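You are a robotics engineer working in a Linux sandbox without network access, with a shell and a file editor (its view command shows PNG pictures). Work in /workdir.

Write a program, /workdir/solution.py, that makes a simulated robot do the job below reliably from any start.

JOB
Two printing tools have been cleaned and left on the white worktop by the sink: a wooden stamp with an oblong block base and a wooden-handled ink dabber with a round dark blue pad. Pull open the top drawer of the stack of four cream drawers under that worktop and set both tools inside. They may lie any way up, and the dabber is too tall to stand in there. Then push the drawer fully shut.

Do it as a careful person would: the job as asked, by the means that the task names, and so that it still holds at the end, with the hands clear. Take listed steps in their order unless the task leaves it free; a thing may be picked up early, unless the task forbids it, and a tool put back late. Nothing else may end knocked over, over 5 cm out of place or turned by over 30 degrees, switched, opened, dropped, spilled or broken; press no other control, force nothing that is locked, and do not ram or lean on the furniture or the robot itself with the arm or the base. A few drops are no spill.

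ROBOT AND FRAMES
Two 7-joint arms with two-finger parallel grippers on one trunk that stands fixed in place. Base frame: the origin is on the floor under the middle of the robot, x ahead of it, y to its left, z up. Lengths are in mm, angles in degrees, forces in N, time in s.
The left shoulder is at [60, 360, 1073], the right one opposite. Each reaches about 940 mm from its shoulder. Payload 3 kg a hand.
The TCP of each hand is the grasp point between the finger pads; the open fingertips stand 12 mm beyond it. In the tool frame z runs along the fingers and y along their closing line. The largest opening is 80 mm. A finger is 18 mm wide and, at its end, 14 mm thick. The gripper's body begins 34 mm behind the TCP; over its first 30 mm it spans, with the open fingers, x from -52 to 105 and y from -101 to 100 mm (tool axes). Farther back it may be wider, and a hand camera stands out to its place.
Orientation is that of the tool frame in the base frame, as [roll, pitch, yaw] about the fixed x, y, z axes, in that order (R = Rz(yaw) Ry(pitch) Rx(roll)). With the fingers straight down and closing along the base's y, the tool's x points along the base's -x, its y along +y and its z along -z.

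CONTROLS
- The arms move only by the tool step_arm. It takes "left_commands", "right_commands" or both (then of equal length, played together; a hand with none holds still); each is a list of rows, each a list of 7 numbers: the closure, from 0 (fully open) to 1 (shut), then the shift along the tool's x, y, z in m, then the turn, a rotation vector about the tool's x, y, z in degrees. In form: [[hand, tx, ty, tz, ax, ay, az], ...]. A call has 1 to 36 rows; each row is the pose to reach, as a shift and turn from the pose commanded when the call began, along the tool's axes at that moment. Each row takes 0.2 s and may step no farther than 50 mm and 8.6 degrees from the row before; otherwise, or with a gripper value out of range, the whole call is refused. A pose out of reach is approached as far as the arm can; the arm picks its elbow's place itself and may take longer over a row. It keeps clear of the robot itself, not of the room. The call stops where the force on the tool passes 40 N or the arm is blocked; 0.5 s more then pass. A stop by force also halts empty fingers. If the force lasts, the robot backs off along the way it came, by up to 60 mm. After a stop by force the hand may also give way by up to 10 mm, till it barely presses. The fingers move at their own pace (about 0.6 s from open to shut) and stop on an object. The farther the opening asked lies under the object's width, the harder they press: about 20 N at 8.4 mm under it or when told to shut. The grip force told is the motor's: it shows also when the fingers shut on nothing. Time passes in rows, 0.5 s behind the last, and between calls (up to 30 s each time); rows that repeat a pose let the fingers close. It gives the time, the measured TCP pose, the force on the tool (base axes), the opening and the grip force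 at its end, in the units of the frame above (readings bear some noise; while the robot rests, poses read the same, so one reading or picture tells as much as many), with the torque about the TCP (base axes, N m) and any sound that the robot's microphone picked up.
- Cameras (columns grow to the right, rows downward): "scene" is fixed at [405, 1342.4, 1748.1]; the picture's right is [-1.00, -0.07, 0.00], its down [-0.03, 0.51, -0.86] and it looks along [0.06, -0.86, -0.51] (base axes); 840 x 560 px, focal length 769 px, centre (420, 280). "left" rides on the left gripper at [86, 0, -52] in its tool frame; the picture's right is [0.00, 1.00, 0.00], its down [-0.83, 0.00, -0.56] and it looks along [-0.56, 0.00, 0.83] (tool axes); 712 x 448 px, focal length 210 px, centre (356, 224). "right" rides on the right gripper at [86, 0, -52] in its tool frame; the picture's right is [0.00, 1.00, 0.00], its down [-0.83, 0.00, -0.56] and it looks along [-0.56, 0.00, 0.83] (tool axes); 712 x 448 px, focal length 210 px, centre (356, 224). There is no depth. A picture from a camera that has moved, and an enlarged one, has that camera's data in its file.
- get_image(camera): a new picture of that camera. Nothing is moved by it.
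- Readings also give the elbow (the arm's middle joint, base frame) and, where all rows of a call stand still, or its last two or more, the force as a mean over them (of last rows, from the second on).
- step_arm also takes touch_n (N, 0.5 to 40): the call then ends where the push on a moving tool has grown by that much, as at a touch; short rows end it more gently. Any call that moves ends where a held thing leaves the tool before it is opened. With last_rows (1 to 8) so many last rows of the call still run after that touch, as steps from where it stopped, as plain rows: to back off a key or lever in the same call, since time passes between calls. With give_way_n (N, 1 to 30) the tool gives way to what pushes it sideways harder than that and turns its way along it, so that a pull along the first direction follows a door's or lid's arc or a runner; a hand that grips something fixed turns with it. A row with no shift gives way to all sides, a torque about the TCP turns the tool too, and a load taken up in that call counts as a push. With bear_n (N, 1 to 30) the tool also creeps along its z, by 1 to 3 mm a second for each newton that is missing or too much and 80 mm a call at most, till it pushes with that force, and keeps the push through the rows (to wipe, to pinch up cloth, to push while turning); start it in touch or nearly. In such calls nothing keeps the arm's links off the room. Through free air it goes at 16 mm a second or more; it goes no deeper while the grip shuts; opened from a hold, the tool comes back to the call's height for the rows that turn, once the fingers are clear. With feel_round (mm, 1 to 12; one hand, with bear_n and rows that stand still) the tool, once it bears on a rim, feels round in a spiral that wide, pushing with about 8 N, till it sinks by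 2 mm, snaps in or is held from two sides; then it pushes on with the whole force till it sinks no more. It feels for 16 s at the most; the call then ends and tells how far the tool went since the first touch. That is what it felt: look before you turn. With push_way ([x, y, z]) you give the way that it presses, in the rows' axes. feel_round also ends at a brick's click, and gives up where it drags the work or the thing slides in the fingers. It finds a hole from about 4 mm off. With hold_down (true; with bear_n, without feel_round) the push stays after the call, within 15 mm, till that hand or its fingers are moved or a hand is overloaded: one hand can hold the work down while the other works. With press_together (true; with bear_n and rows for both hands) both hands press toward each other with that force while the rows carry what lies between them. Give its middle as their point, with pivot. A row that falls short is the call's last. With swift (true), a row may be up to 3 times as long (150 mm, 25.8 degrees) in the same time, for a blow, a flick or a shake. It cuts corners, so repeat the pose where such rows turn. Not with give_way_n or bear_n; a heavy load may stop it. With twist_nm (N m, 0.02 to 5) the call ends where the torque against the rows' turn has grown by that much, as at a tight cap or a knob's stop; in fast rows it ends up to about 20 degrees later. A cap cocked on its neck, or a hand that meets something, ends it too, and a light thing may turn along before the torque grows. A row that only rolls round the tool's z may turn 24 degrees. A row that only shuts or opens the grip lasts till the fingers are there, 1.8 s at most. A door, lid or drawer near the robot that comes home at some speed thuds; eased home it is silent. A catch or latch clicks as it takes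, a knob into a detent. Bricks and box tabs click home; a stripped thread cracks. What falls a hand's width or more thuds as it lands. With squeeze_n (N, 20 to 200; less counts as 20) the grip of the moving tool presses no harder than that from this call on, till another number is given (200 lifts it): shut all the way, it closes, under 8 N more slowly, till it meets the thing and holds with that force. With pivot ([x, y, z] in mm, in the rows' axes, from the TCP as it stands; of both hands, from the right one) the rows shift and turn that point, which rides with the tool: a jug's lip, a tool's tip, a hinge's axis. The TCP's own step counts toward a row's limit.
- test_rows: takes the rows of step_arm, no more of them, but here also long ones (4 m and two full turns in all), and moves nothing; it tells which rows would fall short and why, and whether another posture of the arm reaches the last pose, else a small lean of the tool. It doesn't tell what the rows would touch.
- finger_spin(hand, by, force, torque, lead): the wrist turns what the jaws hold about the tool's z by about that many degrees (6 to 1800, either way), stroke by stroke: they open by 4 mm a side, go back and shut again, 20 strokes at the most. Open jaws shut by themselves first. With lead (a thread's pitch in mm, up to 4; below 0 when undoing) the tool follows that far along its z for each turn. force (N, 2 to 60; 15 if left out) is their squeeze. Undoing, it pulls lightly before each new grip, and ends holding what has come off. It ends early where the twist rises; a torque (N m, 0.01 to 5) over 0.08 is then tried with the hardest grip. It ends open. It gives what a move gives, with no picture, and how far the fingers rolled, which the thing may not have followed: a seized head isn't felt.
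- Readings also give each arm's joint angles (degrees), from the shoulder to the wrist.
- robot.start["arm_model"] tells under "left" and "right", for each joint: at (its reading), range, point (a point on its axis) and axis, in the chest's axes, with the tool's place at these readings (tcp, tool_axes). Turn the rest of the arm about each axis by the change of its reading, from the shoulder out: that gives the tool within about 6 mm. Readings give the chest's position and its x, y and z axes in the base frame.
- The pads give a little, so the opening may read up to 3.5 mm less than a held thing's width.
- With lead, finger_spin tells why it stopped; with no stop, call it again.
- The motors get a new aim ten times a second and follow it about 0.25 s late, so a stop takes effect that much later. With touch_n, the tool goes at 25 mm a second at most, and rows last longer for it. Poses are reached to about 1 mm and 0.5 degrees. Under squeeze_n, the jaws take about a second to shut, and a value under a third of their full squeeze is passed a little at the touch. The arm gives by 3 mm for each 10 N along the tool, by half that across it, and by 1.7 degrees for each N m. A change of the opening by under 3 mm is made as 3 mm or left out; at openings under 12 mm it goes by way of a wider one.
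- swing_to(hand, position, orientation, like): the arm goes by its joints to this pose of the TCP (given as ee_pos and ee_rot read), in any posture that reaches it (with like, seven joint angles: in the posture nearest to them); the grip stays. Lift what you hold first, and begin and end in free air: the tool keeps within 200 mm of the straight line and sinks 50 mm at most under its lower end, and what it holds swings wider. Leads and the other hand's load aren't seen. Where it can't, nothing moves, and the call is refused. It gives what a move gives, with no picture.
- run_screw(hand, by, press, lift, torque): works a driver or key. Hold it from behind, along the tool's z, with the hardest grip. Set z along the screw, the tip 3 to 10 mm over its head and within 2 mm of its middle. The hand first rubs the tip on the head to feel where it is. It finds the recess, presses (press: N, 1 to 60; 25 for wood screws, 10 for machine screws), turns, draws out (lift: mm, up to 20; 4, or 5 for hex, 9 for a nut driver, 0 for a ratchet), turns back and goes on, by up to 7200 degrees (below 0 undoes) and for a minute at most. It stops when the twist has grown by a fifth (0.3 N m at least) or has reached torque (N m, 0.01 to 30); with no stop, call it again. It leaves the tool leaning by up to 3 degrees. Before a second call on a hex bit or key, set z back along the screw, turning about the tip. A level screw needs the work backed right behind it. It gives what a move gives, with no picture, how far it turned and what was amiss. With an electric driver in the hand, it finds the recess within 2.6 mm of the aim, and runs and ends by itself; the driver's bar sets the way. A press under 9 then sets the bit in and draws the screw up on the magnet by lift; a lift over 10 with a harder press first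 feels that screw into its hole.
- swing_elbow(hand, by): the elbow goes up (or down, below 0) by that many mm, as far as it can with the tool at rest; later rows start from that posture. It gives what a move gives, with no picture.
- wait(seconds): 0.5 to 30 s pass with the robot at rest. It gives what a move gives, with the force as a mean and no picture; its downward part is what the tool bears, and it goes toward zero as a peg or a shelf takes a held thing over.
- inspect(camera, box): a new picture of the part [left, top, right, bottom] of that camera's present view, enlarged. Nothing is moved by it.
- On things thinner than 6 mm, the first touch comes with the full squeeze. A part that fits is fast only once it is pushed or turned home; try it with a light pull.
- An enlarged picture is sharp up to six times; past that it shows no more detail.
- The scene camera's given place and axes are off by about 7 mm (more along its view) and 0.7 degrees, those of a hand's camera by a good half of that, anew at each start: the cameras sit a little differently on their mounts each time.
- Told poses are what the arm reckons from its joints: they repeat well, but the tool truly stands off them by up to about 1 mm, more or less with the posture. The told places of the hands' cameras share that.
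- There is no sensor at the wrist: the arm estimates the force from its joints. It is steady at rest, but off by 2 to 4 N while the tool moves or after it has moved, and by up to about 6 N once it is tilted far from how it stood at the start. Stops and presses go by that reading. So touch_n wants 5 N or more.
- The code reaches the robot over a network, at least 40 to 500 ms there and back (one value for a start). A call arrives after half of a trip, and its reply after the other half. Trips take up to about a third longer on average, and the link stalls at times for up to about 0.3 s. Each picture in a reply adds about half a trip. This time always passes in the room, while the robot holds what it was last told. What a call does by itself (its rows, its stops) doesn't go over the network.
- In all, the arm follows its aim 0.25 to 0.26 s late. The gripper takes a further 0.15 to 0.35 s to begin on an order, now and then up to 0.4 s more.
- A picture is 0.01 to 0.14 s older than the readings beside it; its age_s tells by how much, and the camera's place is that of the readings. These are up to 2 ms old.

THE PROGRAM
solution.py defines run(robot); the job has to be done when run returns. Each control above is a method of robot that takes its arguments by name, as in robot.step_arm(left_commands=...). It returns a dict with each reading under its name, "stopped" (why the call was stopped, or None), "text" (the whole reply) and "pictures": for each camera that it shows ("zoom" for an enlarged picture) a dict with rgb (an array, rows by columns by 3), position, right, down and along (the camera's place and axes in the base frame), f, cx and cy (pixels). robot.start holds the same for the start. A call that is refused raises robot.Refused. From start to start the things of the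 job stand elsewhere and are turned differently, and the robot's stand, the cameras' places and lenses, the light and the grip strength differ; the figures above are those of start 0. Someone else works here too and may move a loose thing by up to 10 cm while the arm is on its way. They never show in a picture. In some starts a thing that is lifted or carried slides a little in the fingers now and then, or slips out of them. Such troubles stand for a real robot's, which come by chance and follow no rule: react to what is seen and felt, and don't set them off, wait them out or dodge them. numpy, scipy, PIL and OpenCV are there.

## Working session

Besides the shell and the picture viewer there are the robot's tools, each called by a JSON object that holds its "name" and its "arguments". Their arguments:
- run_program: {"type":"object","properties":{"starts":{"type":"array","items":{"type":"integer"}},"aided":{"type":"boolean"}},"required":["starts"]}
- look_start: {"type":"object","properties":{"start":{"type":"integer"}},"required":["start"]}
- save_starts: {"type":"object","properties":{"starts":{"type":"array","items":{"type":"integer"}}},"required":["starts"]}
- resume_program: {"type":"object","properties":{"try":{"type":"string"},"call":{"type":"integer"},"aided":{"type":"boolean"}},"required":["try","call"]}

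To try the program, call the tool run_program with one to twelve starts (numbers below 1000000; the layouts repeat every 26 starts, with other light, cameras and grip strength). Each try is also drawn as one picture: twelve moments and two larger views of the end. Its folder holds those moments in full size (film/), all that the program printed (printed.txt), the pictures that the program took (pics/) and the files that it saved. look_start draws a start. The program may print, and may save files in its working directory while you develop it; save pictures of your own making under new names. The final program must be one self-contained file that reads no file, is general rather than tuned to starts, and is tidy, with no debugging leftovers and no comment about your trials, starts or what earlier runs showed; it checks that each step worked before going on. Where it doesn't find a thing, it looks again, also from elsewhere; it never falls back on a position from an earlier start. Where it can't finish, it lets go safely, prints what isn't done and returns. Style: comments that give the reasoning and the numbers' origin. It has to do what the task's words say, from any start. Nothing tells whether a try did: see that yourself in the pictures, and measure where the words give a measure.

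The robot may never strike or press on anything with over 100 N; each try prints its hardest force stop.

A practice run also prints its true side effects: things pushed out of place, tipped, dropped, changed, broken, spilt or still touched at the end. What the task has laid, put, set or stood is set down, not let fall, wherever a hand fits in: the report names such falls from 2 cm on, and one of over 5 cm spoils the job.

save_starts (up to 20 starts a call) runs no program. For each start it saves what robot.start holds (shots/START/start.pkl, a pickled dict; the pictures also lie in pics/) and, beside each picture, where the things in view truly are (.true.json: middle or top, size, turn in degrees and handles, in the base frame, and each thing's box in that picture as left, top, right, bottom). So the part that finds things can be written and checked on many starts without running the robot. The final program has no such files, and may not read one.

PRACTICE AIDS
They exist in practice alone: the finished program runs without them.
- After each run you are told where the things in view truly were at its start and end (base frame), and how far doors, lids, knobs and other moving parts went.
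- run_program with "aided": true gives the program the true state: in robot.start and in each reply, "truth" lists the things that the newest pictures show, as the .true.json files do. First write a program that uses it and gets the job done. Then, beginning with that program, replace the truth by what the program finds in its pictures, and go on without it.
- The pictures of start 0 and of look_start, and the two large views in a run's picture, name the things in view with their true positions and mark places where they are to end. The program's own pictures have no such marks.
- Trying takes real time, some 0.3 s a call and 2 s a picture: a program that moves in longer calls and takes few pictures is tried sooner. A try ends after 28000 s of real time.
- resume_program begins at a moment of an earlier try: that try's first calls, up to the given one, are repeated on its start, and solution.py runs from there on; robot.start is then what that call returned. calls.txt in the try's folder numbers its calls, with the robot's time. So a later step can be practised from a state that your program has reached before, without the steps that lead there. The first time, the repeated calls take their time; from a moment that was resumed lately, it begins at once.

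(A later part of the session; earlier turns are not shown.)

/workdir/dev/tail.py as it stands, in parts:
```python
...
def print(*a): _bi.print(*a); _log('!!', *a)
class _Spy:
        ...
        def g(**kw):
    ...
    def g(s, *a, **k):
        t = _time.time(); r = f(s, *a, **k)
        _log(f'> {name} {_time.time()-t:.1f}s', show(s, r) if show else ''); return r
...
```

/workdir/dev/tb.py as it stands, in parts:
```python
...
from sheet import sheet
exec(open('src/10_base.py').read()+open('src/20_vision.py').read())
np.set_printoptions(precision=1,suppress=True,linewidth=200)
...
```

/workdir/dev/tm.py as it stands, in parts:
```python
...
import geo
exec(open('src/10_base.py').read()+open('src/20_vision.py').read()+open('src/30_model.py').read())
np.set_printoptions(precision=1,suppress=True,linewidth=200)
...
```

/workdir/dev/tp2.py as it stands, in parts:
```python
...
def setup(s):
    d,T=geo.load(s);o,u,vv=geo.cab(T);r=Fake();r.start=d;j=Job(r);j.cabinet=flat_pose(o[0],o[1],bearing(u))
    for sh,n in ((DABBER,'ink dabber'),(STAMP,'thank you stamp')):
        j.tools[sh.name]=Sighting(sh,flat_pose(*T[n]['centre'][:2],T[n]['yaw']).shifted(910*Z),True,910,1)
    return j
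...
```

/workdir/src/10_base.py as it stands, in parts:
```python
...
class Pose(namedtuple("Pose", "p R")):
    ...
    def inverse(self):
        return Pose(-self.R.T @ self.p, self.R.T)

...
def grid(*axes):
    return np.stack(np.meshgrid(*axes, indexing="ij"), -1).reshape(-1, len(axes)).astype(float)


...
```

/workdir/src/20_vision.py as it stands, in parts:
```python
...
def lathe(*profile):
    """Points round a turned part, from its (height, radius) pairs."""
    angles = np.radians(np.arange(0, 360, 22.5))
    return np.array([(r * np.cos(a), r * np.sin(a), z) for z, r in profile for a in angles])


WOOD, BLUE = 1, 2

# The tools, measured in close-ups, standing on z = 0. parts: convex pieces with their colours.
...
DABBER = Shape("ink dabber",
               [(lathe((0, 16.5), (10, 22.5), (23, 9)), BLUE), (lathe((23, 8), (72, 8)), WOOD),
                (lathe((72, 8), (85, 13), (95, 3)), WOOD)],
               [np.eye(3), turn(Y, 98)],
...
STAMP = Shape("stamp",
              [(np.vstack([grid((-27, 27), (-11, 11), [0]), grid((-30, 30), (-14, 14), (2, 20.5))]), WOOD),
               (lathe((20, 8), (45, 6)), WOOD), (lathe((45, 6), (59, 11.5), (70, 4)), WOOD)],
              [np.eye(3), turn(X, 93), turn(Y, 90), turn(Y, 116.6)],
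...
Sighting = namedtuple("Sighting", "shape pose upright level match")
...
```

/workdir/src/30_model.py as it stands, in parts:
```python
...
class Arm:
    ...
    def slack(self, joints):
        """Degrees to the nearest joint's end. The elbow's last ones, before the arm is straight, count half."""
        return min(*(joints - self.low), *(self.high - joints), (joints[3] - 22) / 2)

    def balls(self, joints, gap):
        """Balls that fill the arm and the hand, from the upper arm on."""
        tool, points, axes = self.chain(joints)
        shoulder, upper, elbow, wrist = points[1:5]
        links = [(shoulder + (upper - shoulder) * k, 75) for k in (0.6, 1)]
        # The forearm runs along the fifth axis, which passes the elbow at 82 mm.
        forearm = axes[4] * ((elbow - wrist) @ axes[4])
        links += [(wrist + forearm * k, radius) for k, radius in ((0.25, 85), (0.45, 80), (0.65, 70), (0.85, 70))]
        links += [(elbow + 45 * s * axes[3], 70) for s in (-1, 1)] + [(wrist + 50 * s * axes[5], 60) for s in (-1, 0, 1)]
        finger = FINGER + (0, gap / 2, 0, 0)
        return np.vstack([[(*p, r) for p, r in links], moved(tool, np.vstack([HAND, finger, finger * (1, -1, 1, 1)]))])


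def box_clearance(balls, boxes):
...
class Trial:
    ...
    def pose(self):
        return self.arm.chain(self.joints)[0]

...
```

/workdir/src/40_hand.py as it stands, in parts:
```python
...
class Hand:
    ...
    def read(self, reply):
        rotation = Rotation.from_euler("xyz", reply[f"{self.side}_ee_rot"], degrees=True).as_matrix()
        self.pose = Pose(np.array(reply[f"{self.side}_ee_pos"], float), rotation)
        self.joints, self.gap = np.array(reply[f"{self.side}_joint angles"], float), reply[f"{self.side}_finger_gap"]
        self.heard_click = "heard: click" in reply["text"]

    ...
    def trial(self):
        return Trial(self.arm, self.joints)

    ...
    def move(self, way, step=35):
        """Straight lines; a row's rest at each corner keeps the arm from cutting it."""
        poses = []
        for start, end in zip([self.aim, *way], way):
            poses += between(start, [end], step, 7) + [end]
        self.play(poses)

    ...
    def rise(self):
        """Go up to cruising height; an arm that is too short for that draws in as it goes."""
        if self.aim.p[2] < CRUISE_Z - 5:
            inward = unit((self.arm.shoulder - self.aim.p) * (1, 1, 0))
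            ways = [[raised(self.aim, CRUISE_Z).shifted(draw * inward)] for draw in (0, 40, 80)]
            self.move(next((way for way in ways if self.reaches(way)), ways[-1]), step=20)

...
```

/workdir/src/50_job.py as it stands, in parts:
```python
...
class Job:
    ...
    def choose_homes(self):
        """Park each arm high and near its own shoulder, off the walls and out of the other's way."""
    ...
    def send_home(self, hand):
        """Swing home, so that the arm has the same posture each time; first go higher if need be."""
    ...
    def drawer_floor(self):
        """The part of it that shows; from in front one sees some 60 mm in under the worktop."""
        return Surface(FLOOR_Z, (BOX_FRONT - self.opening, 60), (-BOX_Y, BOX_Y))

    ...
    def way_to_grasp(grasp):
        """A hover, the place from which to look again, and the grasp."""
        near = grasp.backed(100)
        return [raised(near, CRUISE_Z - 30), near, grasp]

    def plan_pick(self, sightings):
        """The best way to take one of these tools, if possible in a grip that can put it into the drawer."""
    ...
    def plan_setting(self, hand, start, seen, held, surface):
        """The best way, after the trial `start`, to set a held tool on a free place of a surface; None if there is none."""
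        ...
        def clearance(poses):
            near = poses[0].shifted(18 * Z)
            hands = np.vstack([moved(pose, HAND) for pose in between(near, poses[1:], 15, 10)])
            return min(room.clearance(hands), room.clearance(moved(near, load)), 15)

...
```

```bash
cd /workdir; sed -n 261,480p src/50_job.py; cat dev/tail.py dev/tp2.py dev/lg.sh
```

```text
        tried = []
        while not done() and len(tried) < 3:
            self.park()
            plans = self.plan_slides(ends)
            if not plans:
                raise Trouble("there is no room to slide the drawer far enough from where the robot stands")
            plan = next((plan for plan in plans if plan.grip not in tried), plans[0])
            tried.append(plan.grip)
            try:
                self.slide(plan)
            except Trouble as trouble:
                print(f"At the drawer: {trouble}.")
            self.send_home(plan.grip.hand)
            plan.grip.hand.set_gap(OPEN)
        if not done():
            raise Trouble(f"the drawer stays {self.opening:.0f} mm out")

    def open_drawer(self):
        self.work_drawer(OPENINGS, lambda: self.opening > OPENINGS[0] - 8)

    def shut_drawer(self):
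        self.work_drawer([0], lambda: self.drawer_shut)

    # The tools.

    def grasps(self, hand, seen):
        """Hand poses that take a tool by its handle with the fingers side by side, and their costs."""
        ahead = bearing(self.cabinet.R[:, 0])
        if seen.upright:
            outward = bearing(seen.pose.p - hand.arm.shoulder)
            headings, holds = [*(ahead + np.array([0, -15, 15, -30, 30, -55, 55])), outward], seen.shape.holds
        else:
            headings = bearing(seen.pose.R[:, 2]) + np.array([0, 180])
            holds = [(HANDLE_Z, tilt) for tilt in (0, 15, -15, 30, -30, 45)]
        for heading, (rank, (height, tilt)) in itertools.product(headings, enumerate(holds)):
            place = seen.pose(height * Z)
            # The fingertips stand 12 mm beyond the grasp point and have to clear the surface.
            place[2] = max(place[2], seen.level + 18)
            yield abs(wrapped(heading - ahead)) / 15 + 2 * rank, Pose(place, pointing(heading, tilt))

    @staticmethod
    def way_to_grasp(grasp):
        """A hover, the place from which to look again, and the grasp."""
        near = grasp.backed(100)
        return [raised(near, CRUISE_Z - 30), near, grasp]

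    def plan_pick(self, sightings):
        """The best way to take one of these tools, if possible in a grip that can put it into the drawer."""
        plans = []
        for hand, seen in itertools.product(self.hands, sightings):
            room = self.room(hand, without=seen.shape)
            for cost, grasp in self.grasps(hand, seen):
                trial = hand.trial().line(self.way_to_grasp(grasp), room, OPEN)
                lifted = trial.line([grasp.shifted(40 * Z)], room, OPEN)
                if lifted:
                    # The stamp goes first: it stays put, while the dabber may roll into its place.
                    merit = lifted.merit - cost - np.linalg.norm(grasp.p - hand.arm.shoulder) / 100 + 3 * (seen.shape is STAMP)
                    plans.append(Pick(merit, hand, seen, grasp, trial))
        plans = ranked(plans)
        for plan in plans[:12]:
            if self.plan_setting(plan.hand, plan.trial, plan.seen, plan.grasp.inverse() @ plan.seen.pose, self.drawer_floor()):
                return plan
        return plans[0] if plans else None

    def follow(self, hand, seen, grasp, limit):
        """Look at a tool again. Returns the new sighting and the grasp shifted along with it."""
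        surface = WORKTOP if seen.level == TOP_Z else self.drawer_floor()
        again = find_tool(seen.shape, [hand.look()], self.cabinet, surface, seen)
        if again is None or again.pose.R[:, 2] @ seen.pose.R[:, 2] < np.cos(np.radians(20)):
            raise Trouble(f"the {seen.shape.name} is no longer as it was seen")
        self.tools[seen.shape.name] = again
        shift = (again.pose(HANDLE_Z * Z) - seen.pose(HANDLE_Z * Z)) * (1, 1, 0)
        if np.linalg.norm(shift) > limit:
            raise Trouble(f"the {seen.shape.name} is {np.linalg.norm(shift):.0f} mm from where it was seen")
        return again, grasp.shifted(shift)

    def pick(self, hand, seen, grasp):
        """Take a tool, looking again on the way in, as someone may have moved it. Returns its pose in the hand."""
        hand.move(self.way_to_grasp(grasp)[:2])
        seen, grasp = self.follow(hand, seen, grasp, 20)
        hand.move([grasp.backed(60), grasp], step=15)
        seen, grasp = self.follow(hand, seen, grasp, 15)
        hand.move([grasp], step=5)
        hand.set_gap(0)
        if not hand.holds:
            raise Trouble(f"the fingers missed the {seen.shape.name}")
        # The fingers have drawn the handle to their middle.
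        held = hand.pose.inverse() @ seen.pose
        return held.shifted(-held(HANDLE_Z * Z)[1] * Y)

    def settings(self, shape, held, tilt, lay, surface):
        """Groups of poses for setting a held tool down: a cost, and pairs of the first touch and the release."""
        points = held(corners(shape))
        if surface is WORKTOP:
            xs, ys = (100, 150, 200), (-150, -50, 50, 150)
        else:
            xs, ys = range(-30, int(surface.x[0]) + 30, -15), (-85, 85)
        turns = [(0, lean) for lean in (-35, -25, -15, -5)] if lay else [(h, tilt) for h in (0, -30, 30, -60, 60, -90, 90, 180)]
        for (heading, lean), y in itertools.product(turns, ys):
            height = -(points @ pointing(0, lean)[2]).min()
            touches = [self.facing(x, y, surface.z + height, lean, heading) for x in xs]
            if lay:
                # Pressed down from there, the dabber turns in the fingers about its pad's rim, so
                # the hand keeps its distance from that rim; 19 mm up, the handle is as good as lying.
                rim = np.hypot(np.linalg.norm(held.p) - 10, 23)
                ahead = np.sqrt(rim ** 2 - 19 ** 2) - np.sqrt(max(rim ** 2 - height ** 2, 0))
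                yield lean / 2, [(touch, touch.shifted(self.cabinet.R @ (ahead, 0, 19 - height))) for touch in touches]
            else:
                yield abs(heading) / 30, [(touch, touch.shifted(-2 * Z)) for touch in touches]

    def plan_setting(self, hand, start, seen, held, surface):
        """The best way, after the trial `start`, to set a held tool on a free place of a surface; None if there is none."""
        shape, grasp = seen.shape, start.pose
        room, load = self.room(hand, without=shape), moved(held, shape.balls)
        tilt = np.degrees(np.arctan2(-grasp.R[2, 0], -grasp.R[2, 2]))
        lay = shape is DABBER and seen.upright and surface is not WORKTOP

        def clearance(poses):
            near = poses[0].shifted(18 * Z)
            hands = np.vstack([moved(pose, HAND) for pose in between(near, poses[1:], 15, 10)])
            return min(room.clearance(hands), room.clearance(moved(near, load)), 15)

        plans = []
        for cost, group in self.settings(shape, held, tilt, lay, surface):
            touch, release = max(group, key=clearance)
            near, spare = touch.shifted(18 * Z), clearance((touch, release))
            if spare < 3:
                continue
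            # Low over the worktop if the other tool allows it, and turned late if the wrist does.
            for lift, late in itertools.product((35, 115), (True, False)):
                up = raised(grasp, TOP_Z + lift - (held(corners(shape)) @ grasp.R[2]).min())
                over = raised(near, up.p[2])
                way = [up, Pose(over.p, up.R) if late else over, over, near]
                trial = Trial(hand.arm, start.joints).line(way[:1], room, 25).line(way[1:], room, 25, load)
                if trial and trial.clearance > 2 and trial.slack > 8 * late:
                    merit = min(trial.clearance, spare) + trial.slack / 2 - cost - lift / 20
                    plans.append(Setting(merit, way, release))
                    break
        return ranked(plans)[0] if plans else None

    def stow(self, hand, seen, grasp):
        """Move a tool into the drawer, or first nearer if the grip that reaches it doesn't suit. Returns the surface."""
        try:
            held = self.pick(hand, seen, grasp)
            way = [hand.aim]
            try:
                for surface in (self.drawer_floor(), WORKTOP):
                    plan = self.plan_setting(hand, hand.trial(), seen, held, surface)
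                    if plan:
                        break
                else:
                    raise Trouble(f"there is no way to set the {seen.shape.name} down")
                way += plan.way
                hand.move(plan.way[:1], step=12)
                hand.move(plan.way[1:], step=20)
                if not hand.holds:
                    raise Trouble(f"the {seen.shape.name} slipped out of the fingers")
                hand.feel([plan.release], 8)
                return surface
            except Trouble:
                if hand.holds and len(way) > 1:
                    # Never let it fall: put it back where it was taken.
                    hand.back_out([way[0].shifted(18 * Z)] + way[1:])
                    hand.feel(way[:1], 8)
                raise
        finally:
            if hand.closure == 1:
                hand.set_gap(50)
            hand.rise()
            hand.set_gap(OPEN)

    def stowed(self, shape):
        seen = self.tools.get(shape.name)
        return seen is not None and seen.level == FLOOR_Z and not (shape is DABBER and seen.upright)

    def stow_tools(self):
        """Each round moves one tool and then looks where it is; spare rounds are for tools that moved or slipped."""
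        for _ in range(10):
            waiting = [seen for seen in self.tools.values() if not self.stowed(seen.shape)]
            if not waiting:
                break
            self.park()
            plan = self.plan_pick(waiting)
            if plan is None:
                raise Trouble(f"the {' and the '.join(seen.shape.name for seen in waiting)} cannot be reached")
            try:
                surface = self.stow(plan.hand, plan.seen, plan.grasp)
            except Trouble as trouble:
                print(f"Looking again: {trouble}.")
                surface = WORKTOP
            del self.tools[plan.seen.shape.name]
            unseen = [shape for shape in TOOLS if shape.name not in self.tools]
            for surface in (WORKTOP, self.drawer_floor())[::1 if surface is WORKTOP else -1]:
                unseen = self.search(unseen, surface, self.views(surface))

    def leave(self):
        """Shut the drawer, unless the dabber stands in its way, and take the hands away."""
        dabber = self.tools.get(DABBER.name)
        if not (dabber and dabber.level == FLOOR_Z and dabber.upright):
            self.shut_drawer()
        self.park()

    def undone(self):
        """What is left of the job."""
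        left = [f"the {shape.name} does not lie in the drawer" for shape in TOOLS if not self.stowed(shape)]
        return left + ["the drawer is not shut"] * (not self.drawer_shut)


def run(robot):
    job = Job(robot)
    for steps in ((job.find_the_things, job.open_drawer, job.stow_tools), (job.leave,)):
        try:
            for step in steps:
                step()
        except Trouble as trouble:
            print(f"Giving up: {trouble}.")
    undone = job.undone()
    print(f"Not done: {'; '.join(undone)}." if undone else "Done: both tools are in the drawer and it is shut.")


# ---- development instrumentation
import time as _time, pickle as _pickle, traceback as _tb
np.set_printoptions(precision=1, suppress=True, linewidth=200)
import builtins as _bi
_LOG = open('log.txt', 'w')
def _log(*a): _bi.print(*a, file=_LOG, flush=True)
def print(*a): _bi.print(*a); _log('!!', *a)
class _Spy:
    def __init__(s, r): s.r = r; s.start = r.start; s.Refused = r.Refused; s.n = 0; s.truth = {}; s.note(r.start)
    def note(s, rep):
        for t in rep.get('truth', []) or []: s.truth[t['name']] = t
    def __getattr__(s, name):
        f = getattr(s.r, name)
        def g(**kw):
            s.n += 1
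            try: rep = f(**kw)
            except s.Refused as e: _log(f'  #{s.n} {name} REFUSED {e}'); raise
            s.note(rep)
            h = kw.get('hand') or kw.get('camera') or ('left' if 'left_commands' in kw else 'right')
            notes = [l for l in rep['text'].split('\n') if l.strip() and not l.startswith(('left_', 'right_', 'time_s', 'chest', 'stops so far')) and 'joints allow' not in l]
            if f'{h}_ee_pos' in rep and name != 'get_image':
                p = np.array(rep[f'{h}_ee_pos']); c = _JOB.cabinet.inverse()(p) if _JOB and _JOB.cabinet else p
                try: hd = [x for x in _JOB.hands if x.side == h][0]; cl = round(_JOB.room(hd).clearance(hd.arm.balls(np.array(rep[h+"_joint angles"]), 40)[:11]))
                except Exception: cl = None
                for t in rep.get('truth', []) or []:
                    if t['name'] in ('ink dabber', 'thank you stamp') and rep[h + '_finger_gap'] < 60 and np.linalg.norm(p - t['centre']) < 90:
                        notes.insert(0, f"INHAND {Rotation.from_euler('xyz', rep[h + '_ee_rot'], degrees=True).inv().apply(np.array(t['centre']) - p)} tilt {t['tilt']}")
                if cl is not None and cl < 5 and 'touch_n' not in kw: notes.append(f'ARMCLEAR {cl}')
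                _log(f'  #{s.n} {rep["time_s"]} {name} {h[0]} c{c} F{rep[h+"_force"]} gap {rep[h+"_finger_gap"]} q{[int(x) for x in rep[h+"_joint angles"]]}', {k: v for k, v in kw.items() if k == "touch_n"} or '', *notes)
            else: _log(f'  #{s.n} {name} {h}', *(notes if name != 'get_image' else []))
            return rep
        return g
_JOB = None; _SPY = None
_init = Job.__init__
def _ji(s, robot):
    global _JOB
    _init(s, robot); _JOB = s
Job.__init__ = _ji
def _wrap(cls, name, show=None):
    f = getattr(cls, name)
    def g(s, *a, **k):
        t = _time.time(); r = f(s, *a, **k)
        _log(f'> {name} {_time.time()-t:.1f}s', show(s, r) if show else ''); return r
    setattr(cls, name, g)
def _hp(s, P): 
    c = s.cabinet.inverse() @ P
    return f'{c.p} head {bearing(np.cross(c.R[:,1],Z)):.0f} tilt {np.degrees(np.arctan2(-c.R[2,0],-c.R[2,2])):.0f}'
_wrap(Job, 'plan_slides', lambda s, r: r and (len(r), int(r[0].merit), r[0].grip.hand.side, r[0].grip[1:], r[0].gate, r[0].opening))
_wrap(Job, 'plan_pick', lambda s, r: r and (int(r.merit), r.hand.side, r.seen.shape.name, _hp(s, r.grasp)))
_wrap(Job, 'plan_setting', lambda s, r: r and (int(r.merit), _hp(s, r.way[0]), _hp(s, r.way[-1]), _hp(s, r.release)))
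_ft = find_tool; _k = [0]
def find_tool(shape, views, cabinet, surface, *a):
    r = _ft(shape, views, cabinet, surface, *a); _k[0] += 1
    _pickle.dump(dict(shape=shape.name, views=[dict(rgb=v.rgb.astype(np.uint8), seen=v.seen.astype(np.uint8), p=v.camera.p, R=v.camera.R, f=v.f, centre=v.centre) for v in views], cab=tuple(cabinet), surface=tuple(surface), before=[(tuple(b.pose), b.upright, b.level) for b in a if b], truth=_SPY.truth), open(f'ft{_k[0]:02d}.pkl', 'wb'))
    t = _SPY.truth.get('ink dabber' if shape is DABBER else 'thank you stamp')
    mid = r and r.pose(corners(shape)[:, 2].max() / 2 * Z)
    _log(f'> find{_k[0]} {shape.name} z{surface.z}:', r and f'c{cabinet.inverse()(mid)} up {r.upright} m {r.match:.2f}', r and t and f'err {mid - t["centre"]} tilt {t["tilt"]}' or '')
    return r
_fc = find_cabinet
def find_cabinet(views):
    r = _fc(views); t = _SPY.truth.get('top sink unit drawer')
    _log('> cabinet', r and (r.p, round(bearing(r.R[:, 0]), 2)), r and t and f'true bar at {r.inverse()(t["handles"][0])}'); return r
_run = run
def run(robot):
    global _SPY
    _SPY = _Spy(robot)
    try: _run(_SPY)
    except Exception: print(_tb.format_exc())
import os,sys,time,glob; sys.path.insert(0,'dev')
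import geo
exec(''.join(open(f).read() for f in sorted(glob.glob('src/*.py'))))
np.set_printoptions(precision=0,suppress=True,linewidth=200)
class Fake: pass
def hp(s, P): 
    c = s.cabinet.inverse() @ P
    return f'{c.p} h{bearing(np.cross(c.R[:,1],Z)):.0f} t{np.degrees(np.arctan2(-c.R[2,0],-c.R[2,2])):.0f}'
def fmove(self,way,step=0):
    for p in between(self.aim,way,25,10):
        q=self.arm.solve(p,self.joints); assert q is not None; self.joints=q
    if way: self.aim=self.pose=way[-1]
Hand.move=fmove
def fswing(self,q): self.joints=q;self.aim=self.pose=self.arm.chain(q)[0]
Hand.swing=fswing
Hand.reaches=lambda s,w: True
def setup(s):
    d,T=geo.load(s);o,u,vv=geo.cab(T);r=Fake();r.start=d;j=Job(r);j.cabinet=flat_pose(o[0],o[1],bearing(u))
    for sh,n in ((DABBER,'ink dabber'),(STAMP,'thank you stamp')):
        j.tools[sh.name]=Sighting(sh,flat_pose(*T[n]['centre'][:2],T[n]['yaw']).shifted(910*Z),True,910,1)
    return j
def fwd(j,p): return f'{p.grip.hand.side} {p.grip[1:]} {p.gate} {p.opening} m{p.merit-p.opening/4:.0f}'
if __name__=='__main__':
  for s in map(int,sys.argv[1:]):
    j=setup(s);t=time.time()
    j.choose_homes();print(s,'homes',*[h.aim.p[:2] for h in j.hands],end=' ')
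    p=j.plan_slides(OPENINGS);print(len(p),p and fwd(j,p[0]),f'{time.time()-t:.1f}s')
    if not p: continue
    j.opening=p[0].opening-1.
    left=dict(j.tools) if not os.environ.get('NOT') else {}
    while left:
        t=time.time();pk=j.plan_pick(list(left.values()))
        if not pk: print('    NO GRASP');break
        hand,se,g=pk.hand,pk.seen,pk.grasp;hand.move(j.way_to_grasp(g));held=g.inverse()@se.pose
        pl=j.plan_setting(hand,hand.trial(),se,held,j.drawer_floor())
        print('    ',se.shape.name,hand.side,round(pk.merit),hp(j,g),'->',pl and (round(pl.merit),round(pl.way[0].p[2]-g.p[2]),hp(j,pl.release)),f'{time.time()-t:.1f}s',flush=True)
        del left[se.shape.name]
        if pl: j.tools[se.shape.name]=Sighting(se.shape,pl.release@held,True,768,1);hand.move(pl.way)
        j.send_home(hand)
    t=time.time();p=j.plan_slides([0]);print('     shut',len(p),p and fwd(j,p[0]),f'{time.time()-t:.1f}s',flush=True)
#!/bin/sh
# usage: lg.sh run from to [width]
awk -v a=$2 -v b=$3 '/^  #/{n=substr($1,2)+0} n>=a && n<=b' runs/$1/log.txt | grep -v get_image | sed 's/step_arm //; s/  */ /g; s/, /,/g; s/np.float64//g' | cut -c1-${4:-330}
```

```bash
cd /workdir; cp -r src dev/src_v13; python - <<'E'
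import re
p='src/20_vision.py'; s=open(p).read()
s=s.replace('''WOOD, BLUE = 1, 2
''','''RUBBER, WOOD, BLUE = range(3)
''')
s=s.replace('''               [(lathe((0, 16.5), (10, 22.5), (23, 9)), BLUE), (lathe((23, 8), (72, 8)), WOOD),
                (lathe((72, 8), (85, 13), (95, 3)), WOOD)],''','''               [(lathe((0, 17.8), (10.8, 22.2), (23.2, 9.2)), BLUE), (lathe((23.2, 8.2), (70, 8.2)), WOOD),
                (lathe((70, 8.2), (85.2, 12), (95, 3)), WOOD)],''')
s=s.replace('''              [(np.vstack([grid((-27, 27), (-11, 11), [0]), grid((-30, 30), (-14, 14), (2, 20.5))]), WOOD),
               (lathe((20, 8), (45, 6)), WOOD), (lathe((45, 6), (59, 11.5), (70, 4)), WOOD)],''','''              [(grid((-28, 28), (-12, 12), (0, 3.8)), RUBBER), (grid((-31, 31), (-14.5, 14.5), (3.8, 20)), WOOD),
               (lathe((20, 7), (46, 6)), WOOD), (lathe((46, 6), (59.2, 11.5), (70, 3.8)), WOOD)],''')
open(p,'w').write(s)
p='src/30_model.py'; s=open(p).read()
s=s.replace('''        links += [(elbow + 45 * s * axes[3], 70) for s in (-1, 1)] + [(wrist + 50 * s * axes[5], 60) for s in (-1, 0, 1)]
''','''        links += [(elbow + 45 * s * axes[3], 70) for s in (-1, 1)]
        # Toward the wrist it bulges to one side of the sixth axis, where that joint's motor sits.
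        links += [(wrist + forearm * k + aside * axes[5], radius)
                  for k, aside, radius in ((0, -10, 55), (0, 40, 55), (0, 85, 50), (0.15, 80, 45), (0.3, 60, 50))]
''')
open(p,'w').write(s)
E
export OMP_NUM_THREADS=1; (python dev/tp2.py 0 1 2 3 4 5 6 7 8 9 10 11 12 > dev/o1.txt 2>&1 &) ; python dev/tp2.py 13 14 15 16 17 18 19 20 21 22 23 24 25 > dev/o2.txt 2>&1; sleep 20; cat dev/o1.txt dev/o2.txt
```

```text
0 homes [330. 400.] [ 290. -340.] 67 right (0, 0, 44) [ 10. -13.  46. 135. -60.  38.  12.] 300 m17 4.3s
     stamp left 21 [193. -17. 959.] h0 t15 -> (23, 35, '[-60. -85. 815.] h0 t15') 4.7s
     ink dabber right 16 [ 320. -165.  970.] h0 t45 -> (34, 35, '[-139.   85.  787.] h0 t-25') 2.2s
     shut 9 right (0, 0, 44) [-38.  37. 109. 133. -92.  79.  21.] 0 m14 1.7s
1 homes [330. 400.] [ 330. -400.] 121 right (0, 0, 30) [  6. -10.  45. 135. -78.  37.  23.] 300 m22 5.3s
     ink dabber right 18 [  79. -162.  970.] h0 t45 -> (29, 35, '[-139.  -85.  787.] h0 t-25') 4.0s
     stamp left 18 [242.   7. 959.] h0 t30 -> (18, 35, '[-45. -85. 815.] h0 t30') 3.0s
     shut 21 right (0, 0, 30) [ 38.  -8.  14. 135. -82.  42.  24.] 0 m16 3.1s
13 homes [330. 400.] [ 330. -400.] 54 left (0, 0, 44) [ 16. -19.  46. 139. -54.  40.  12.] 300 m17 3.9s
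     ink dabber right 18 [247. -43. 970.] h0 t45 -> (34, 35, '[-139.  -85.  787.] h0 t-25') 4.1s
     stamp left 18 [357. 231. 959.] h0 t30 -> (21, 35, '[-60. -85. 815.] h0 t30') 3.4s
Traceback (most recent call last):
  File "/workdir/dev/tp2.py", line 39, in <module>
    j.send_home(hand)
    ~~~~~~~~~~~^^^^^^
  File "<string>", line 751, in send_home
Trouble: there is no free way home for the left arm
```

```bash
cd /workdir; sleep 100; cat dev/o1.txt; cat > /tmp/t.py <<'E'
import sys; sys.argv=['x']
exec(open('dev/tp2.py').read())
j=setup(13); j.choose_homes(); j.opening=299.
se=j.tools['stamp']; del j.tools['ink dabber']
pk=j.plan_pick([se]); hand=pk.hand; g=pk.grasp; hand.move(j.way_to_grasp(g)); held=g.inverse()@se.pose
pl=j.plan_setting(hand,hand.trial(),se,held,j.drawer_floor()); hand.move(pl.way); del j.tools['stamp']
print(hand.joints, hand.home); hand.rise(); print(hand.joints, hand.pose.p)
room=j.room(hand); b=hand.arm.balls(hand.joints,80); c=np.array([room.clearance(x[None]) for x in b]); print(c[:16], c.min(), c.argmin())
for q in np.linspace(hand.joints,hand.home,8):
    b=hand.arm.balls(q,80); c=np.array([room.clearance(x[None]) for x in b]); print(q, c.min(), c.argmin(), hand.arm.slack(q))
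E
OMP_NUM_THREADS=1 python /tmp/t.py
```

```text
0 homes [330. 400.] [ 290. -340.] 67 right (0, 0, 44) [ 10. -13.  46. 135. -60.  38.  12.] 300 m17 4.3s
     stamp left 21 [193. -17. 959.] h0 t15 -> (23, 35, '[-60. -85. 815.] h0 t15') 4.7s
     ink dabber right 16 [ 320. -165.  970.] h0 t45 -> (34, 35, '[-139.   85.  787.] h0 t-25') 2.2s
     shut 9 right (0, 0, 44) [-38.  37. 109. 133. -92.  79.  21.] 0 m14 1.7s
1 homes [330. 400.] [ 330. -400.] 121 right (0, 0, 30) [  6. -10.  45. 135. -78.  37.  23.] 300 m22 5.3s
     ink dabber right 18 [  79. -162.  970.] h0 t45 -> (29, 35, '[-139.  -85.  787.] h0 t-25') 4.0s
     stamp left 18 [242.   7. 959.] h0 t30 -> (18, 35, '[-45. -85. 815.] h0 t30') 3.0s
     shut 21 right (0, 0, 30) [ 38.  -8.  14. 135. -82.  42.  24.] 0 m16 3.1s
2 homes [330. 400.] [ 330. -400.] 102 left (0, 0, 44) [ 12. -17.  42. 139. -59.  35.  10.] 300 m17 5.3s
     stamp right 21 [132.  -7. 959.] h0 t15 -> (23, 35, '[-60. -85. 815.] h0 t15') 4.4s
     ink dabber right 18 [ 221. -220.  970.] h0 t45 -> (34, 35, '[-138.   85.  787.] h0 t-25') 2.0s
     shut 11 left (0, 0, 44) [-45.  38. 114. 137. -92.  77.  21.] 0 m13 1.9s
3 homes [330. 400.] [ 330. -400.] 104 left (0, 0, 44) [ 12. -17.  42. 139. -59.  35.  10.] 300 m17 5.5s
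     stamp right 21 [152.  60. 959.] h0 t15 -> (23, 35, '[-60.  85. 815.] h0 t15') 4.5s
     ink dabber right 18 [ 45. -87. 970.] h-15 t45 -> (34, 35, '[-139.  -85.  787.] h0 t-25') 1.8s
     shut 11 left (0, 0, 44) [-45.  38. 114. 137. -92.  77.  20.] 0 m13 2.0s
4 homes [330. 400.] [ 330. -280.] 44 right (0, 0, 44) [ 50. -17.  12. 142. -64.  47.  16.] 300 m15 4.5s
     stamp left 23 [ 29.  56. 959.] h0 t15 -> (23, 35, '[-60. -85. 815.] h0 t15') 3.9s
     ink dabber right 18 [  26. -211.  970.] h-15 t45 -> (33, 35, '[-139.   85.  787.] h0 t-25') 1.5s
     shut 8 right (0, 0, 44) [ 39. -18.  22. 143. -61.  44.  15.] 0 m12 1.6s
5 homes [330. 400.] [ 330. -400.] 63 left (0, 0, 44) [ 19. -23.  41. 144. -53.  38.  10.] 300 m17 4.9s
     stamp left 23 [ 27. 193. 959.] h0 t15 -> (23, 35, '[-60. -85. 815.] h0 t15') 4.8s
     ink dabber right 18 [170. -52. 970.] h0 t45 -> (34, 35, '[-139.   85.  787.] h0 t-25') 2.0s
     shut 14 left (0, 0, 44) [-39.  45. 117. 140. -92.  88.  24.] 0 m14 2.1s
6 homes [330. 400.] [ 330. -340.] 74 right (0, 0, 44) [ 22. -27.  36. 148. -52.  35.   8.] 300 m17 5.6s
     stamp right 21 [ 234. -103.  959.] h0 t15 -> (23, 35, '[-60. -85. 815.] h0 t15') 4.8s
     ink dabber right 18 [ 120. -230.  970.] h-15 t45 -> (34, 35, '[-138.   85.  787.] h0 t-25') 1.8s
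     shut 13 right (-40, 0, 44) [-41.  46. 118. 141. -92.  88.  24.] 0 m13 2.1s
7 homes [330. 400.] [ 330. -400.] 140 left (0, 0, 44) [ 13. -21.  38. 143. -58.  32.   8.] 300 m17 6.7s
     stamp right 20 [257. -30. 959.] h0 t15 -> (23, 35, '[-60. -85. 815.] h0 t15') 5.4s
     ink dabber right 17 [ 304. -117.  970.] h0 t45 -> (34, 35, '[-139.   85.  787.] h0 t-25') 2.4s
     shut 12 left (-40, 0, 44) [-46.  38. 115. 138. -92.  77.  20.] 0 m12 2.4s
8 homes [330. 400.] [ 330. -340.] 78 right (0, 0, 44) [ 22. -27.  36. 148. -52.  35.   8.] 300 m17 5.3s
     stamp left 22 [ 69. 159. 959.] h0 t15 -> (23, 35, '[-60. -85. 815.] h0 t15') 4.6s
     ink dabber right 18 [191. -45. 970.] h0 t45 -> (34, 35, '[-138.   85.  787.] h0 t-25') 2.1s
     shut 14 right (-40, 0, 44) [-41.  46. 118. 141. -92.  88.  24.] 0 m13 2.2s
9 homes [330. 400.] [ 330. -400.] 54 left (0, 0, 44) [ 16. -19.  46. 139. -54.  40.  12.] 300 m17 4.0s
     stamp left 21 [206. 138. 959.] h0 t15 -> (23, 35, '[-60.  85. 815.] h0 t15') 4.6s
     ink dabber right 17 [ 316. -163.  970.] h0 t45 -> (34, 35, '[-138.  -85.  787.] h0 t-25') 2.2s
     shut 10 left (0, 0, 44) [-32.  44. 113. 136. -93.  90.  24.] 0 m14 1.6s
[ 66.  37. -12. 111. -47.   9.  73.] [ 13. -50. -11. 129.  -9. 100.   4.]
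[ 56.   9.   3. 108. -24.  38.  45.] [ 427. -212. 1120.]
[145. 270. 148. 194. 252. 253. 210. 262. 106. 118. 140. 181. 210.  47.  56.  58.] 21.932719884054862 85
[ 56.   9.   3. 108. -24.  38.  45.] 21.932719884054862 85 43.12934348831949
[ 50.   1.   1. 111. -22.  47.  39.] 75.93252674256291 85 44.61819822560831
[ 44.  -8.  -1. 114. -20.  56.  33.] 145.99328094603834 0 46.107052962897136
[ 38. -16.  -3. 117. -17.  65.  27.] 140.22341155521917 0 47.595907700185954
[ 31. -25.  -5. 120. -15.  74.  21.] 130.50035896881855 0 49.08476243747477
[ 25. -33.  -7. 123. -13.  82.  16.] 117.0351724295781 0 50.57361717476359
[ 19. -41.  -9. 126. -11.  91.  10.] 100.12012819510733 0 47.87505617589517
[ 13. -50. -11. 129.  -9. 100.   4.] 81.64171096792407 0 44.89734670131753
```

```bash
cd /workdir; cat > /tmp/t.py <<'E'
import sys; sys.argv=['x']
exec(open('dev/tp2.py').read())
j=setup(13); j.choose_homes(); j.opening=299.
left=dict(j.tools)
while left:
    pk=j.plan_pick(list(left.values()));hand,se,g=pk.hand,pk.seen,pk.grasp;hand.move(j.way_to_grasp(g));held=g.inverse()@se.pose
    pl=j.plan_setting(hand,hand.trial(),se,held,j.drawer_floor()); del left[se.shape.name]
    j.tools[se.shape.name]=Sighting(se.shape,pl.release@held,True,768,1);hand.move(pl.way)
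    print(hand.joints, hand.home); hand.rise(); print(hand.joints, hand.pose.p)
    room=j.room(hand)
    for q in np.linspace(hand.joints,hand.home,8):
        b=hand.arm.balls(q,80); c=np.array([room.clearance(x[None]) for x in b]); print(q, c.min(), c.argmin(), hand.arm.slack(q))
    j.send_home(hand)
E
OMP_NUM_THREADS=1 python /tmp/t.py; cat dev/o1.txt | tail -n +41
```

```text
[-31.  10.  52. 154.   1.  43.  21.] [ -3. -48.  -3. 129.  -2.  99.  -5.]
[-27. -35.  40. 134.  23. 100.   1.] [ 352. -212. 1120.]
[-27. -35.  40. 134.  23. 100.   1.] 113.59928309060751 0 39.89734925811106
[-23. -37.  34. 133.  19. 100.   0.] 109.83861618652577 0 40.5804088622038
[-20. -39.  27. 133.  16. 100.  -1.] 105.9040634675357 0 41.26346846629656
[-17. -41.  21. 132.  12. 100.  -1.] 101.80013375889826 0 41.94652807038929
[-13. -43.  15. 131.   9. 100.  -2.] 97.60747842839172 0 42.629587674482025
[-10. -45.   9. 131.   5.  99.  -3.] 93.47765960825481 0 43.31264727857476
[ -7. -47.   3. 130.   1.  99.  -4.] 89.38274904075368 0 43.99570688266752
[ -3. -48.  -3. 129.  -2.  99.  -5.] 85.28176356157792 0 44.67876648676025
[ 68.  39. -11. 104. -42.  29.  96.] [ 13. -50. -11. 129.  -9. 100.   4.]
[ 67.  16.  -5.  96. -30.  57.  76.] [ 442. -212. 1120.]
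[ 67.  16.  -5.  96. -30.  57.  76.] -27.341441288920592 167 37.246760510518186
[ 59.   6.  -6. 101. -27.  63.  65.] 59.86265935466153 167 39.57598424463576
[ 51.  -3.  -7. 106. -24.  69.  55.] 147.41189166763274 0 41.905207978753346
[ 43. -13.  -8. 110. -21.  75.  45.] 143.19227775967624 0 44.23443171287092
[ 36. -22.  -9. 115. -18.  81.  35.] 134.04902702944173 0 46.5636554469885
[ 28. -31. -10. 120. -15.  88.  24.] 120.22535894840416 0 48.89287918110608
[ 20. -41. -10. 124. -12.  94.  14.] 102.08899669770562 0 49.555794169552684
[ 13. -50. -11. 129.  -9. 100.   4.] 81.64171096792407 0 44.89734670131753
10 homes [330. 400.] [ 330. -280.] 44 right (0, 0, 44) [ 50. -17.  12. 142. -64.  47.  16.] 300 m15 4.3s
     stamp right 21 [ 27. -80. 959.] h-15 t15 -> (23, 35, '[-60. -85. 815.] h0 t15') 3.7s
     ink dabber right 19 [  49. -166.  970.] h0 t45 -> (34, 35, '[-138.   85.  787.] h0 t-25') 1.5s
     shut 8 right (0, 0, 44) [ 39. -18.  22. 143. -61.  44.  15.] 0 m12 1.6s
11 homes [330. 400.] [ 330. -400.] 48 left (40, 0, 44) [  9. -11.  48. 134. -60.  40.  12.] 300 m16 3.4s
     ink dabber left 17 [244. 188. 970.] h0 t45 -> (34, 35, '[-139.  -85.  787.] h0 t-25') 4.2s
     stamp left 13 [331. 216. 959.] h-15 t30 -> (13, 35, '[-60.  85. 815.] h-30 t30') 3.5s
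     shut 5 left (0, -10, 44) [-33.  32. 103. 130. -95.  65.  23.] 0 m13 1.1sTraceback (most recent call last):
  File "/tmp/t.py", line 13, in <module>
    j.send_home(hand)
    ~~~~~~~~~~~^^^^^^
  File "<string>", line 751, in send_home
Trouble: there is no free way home for the left arm
```

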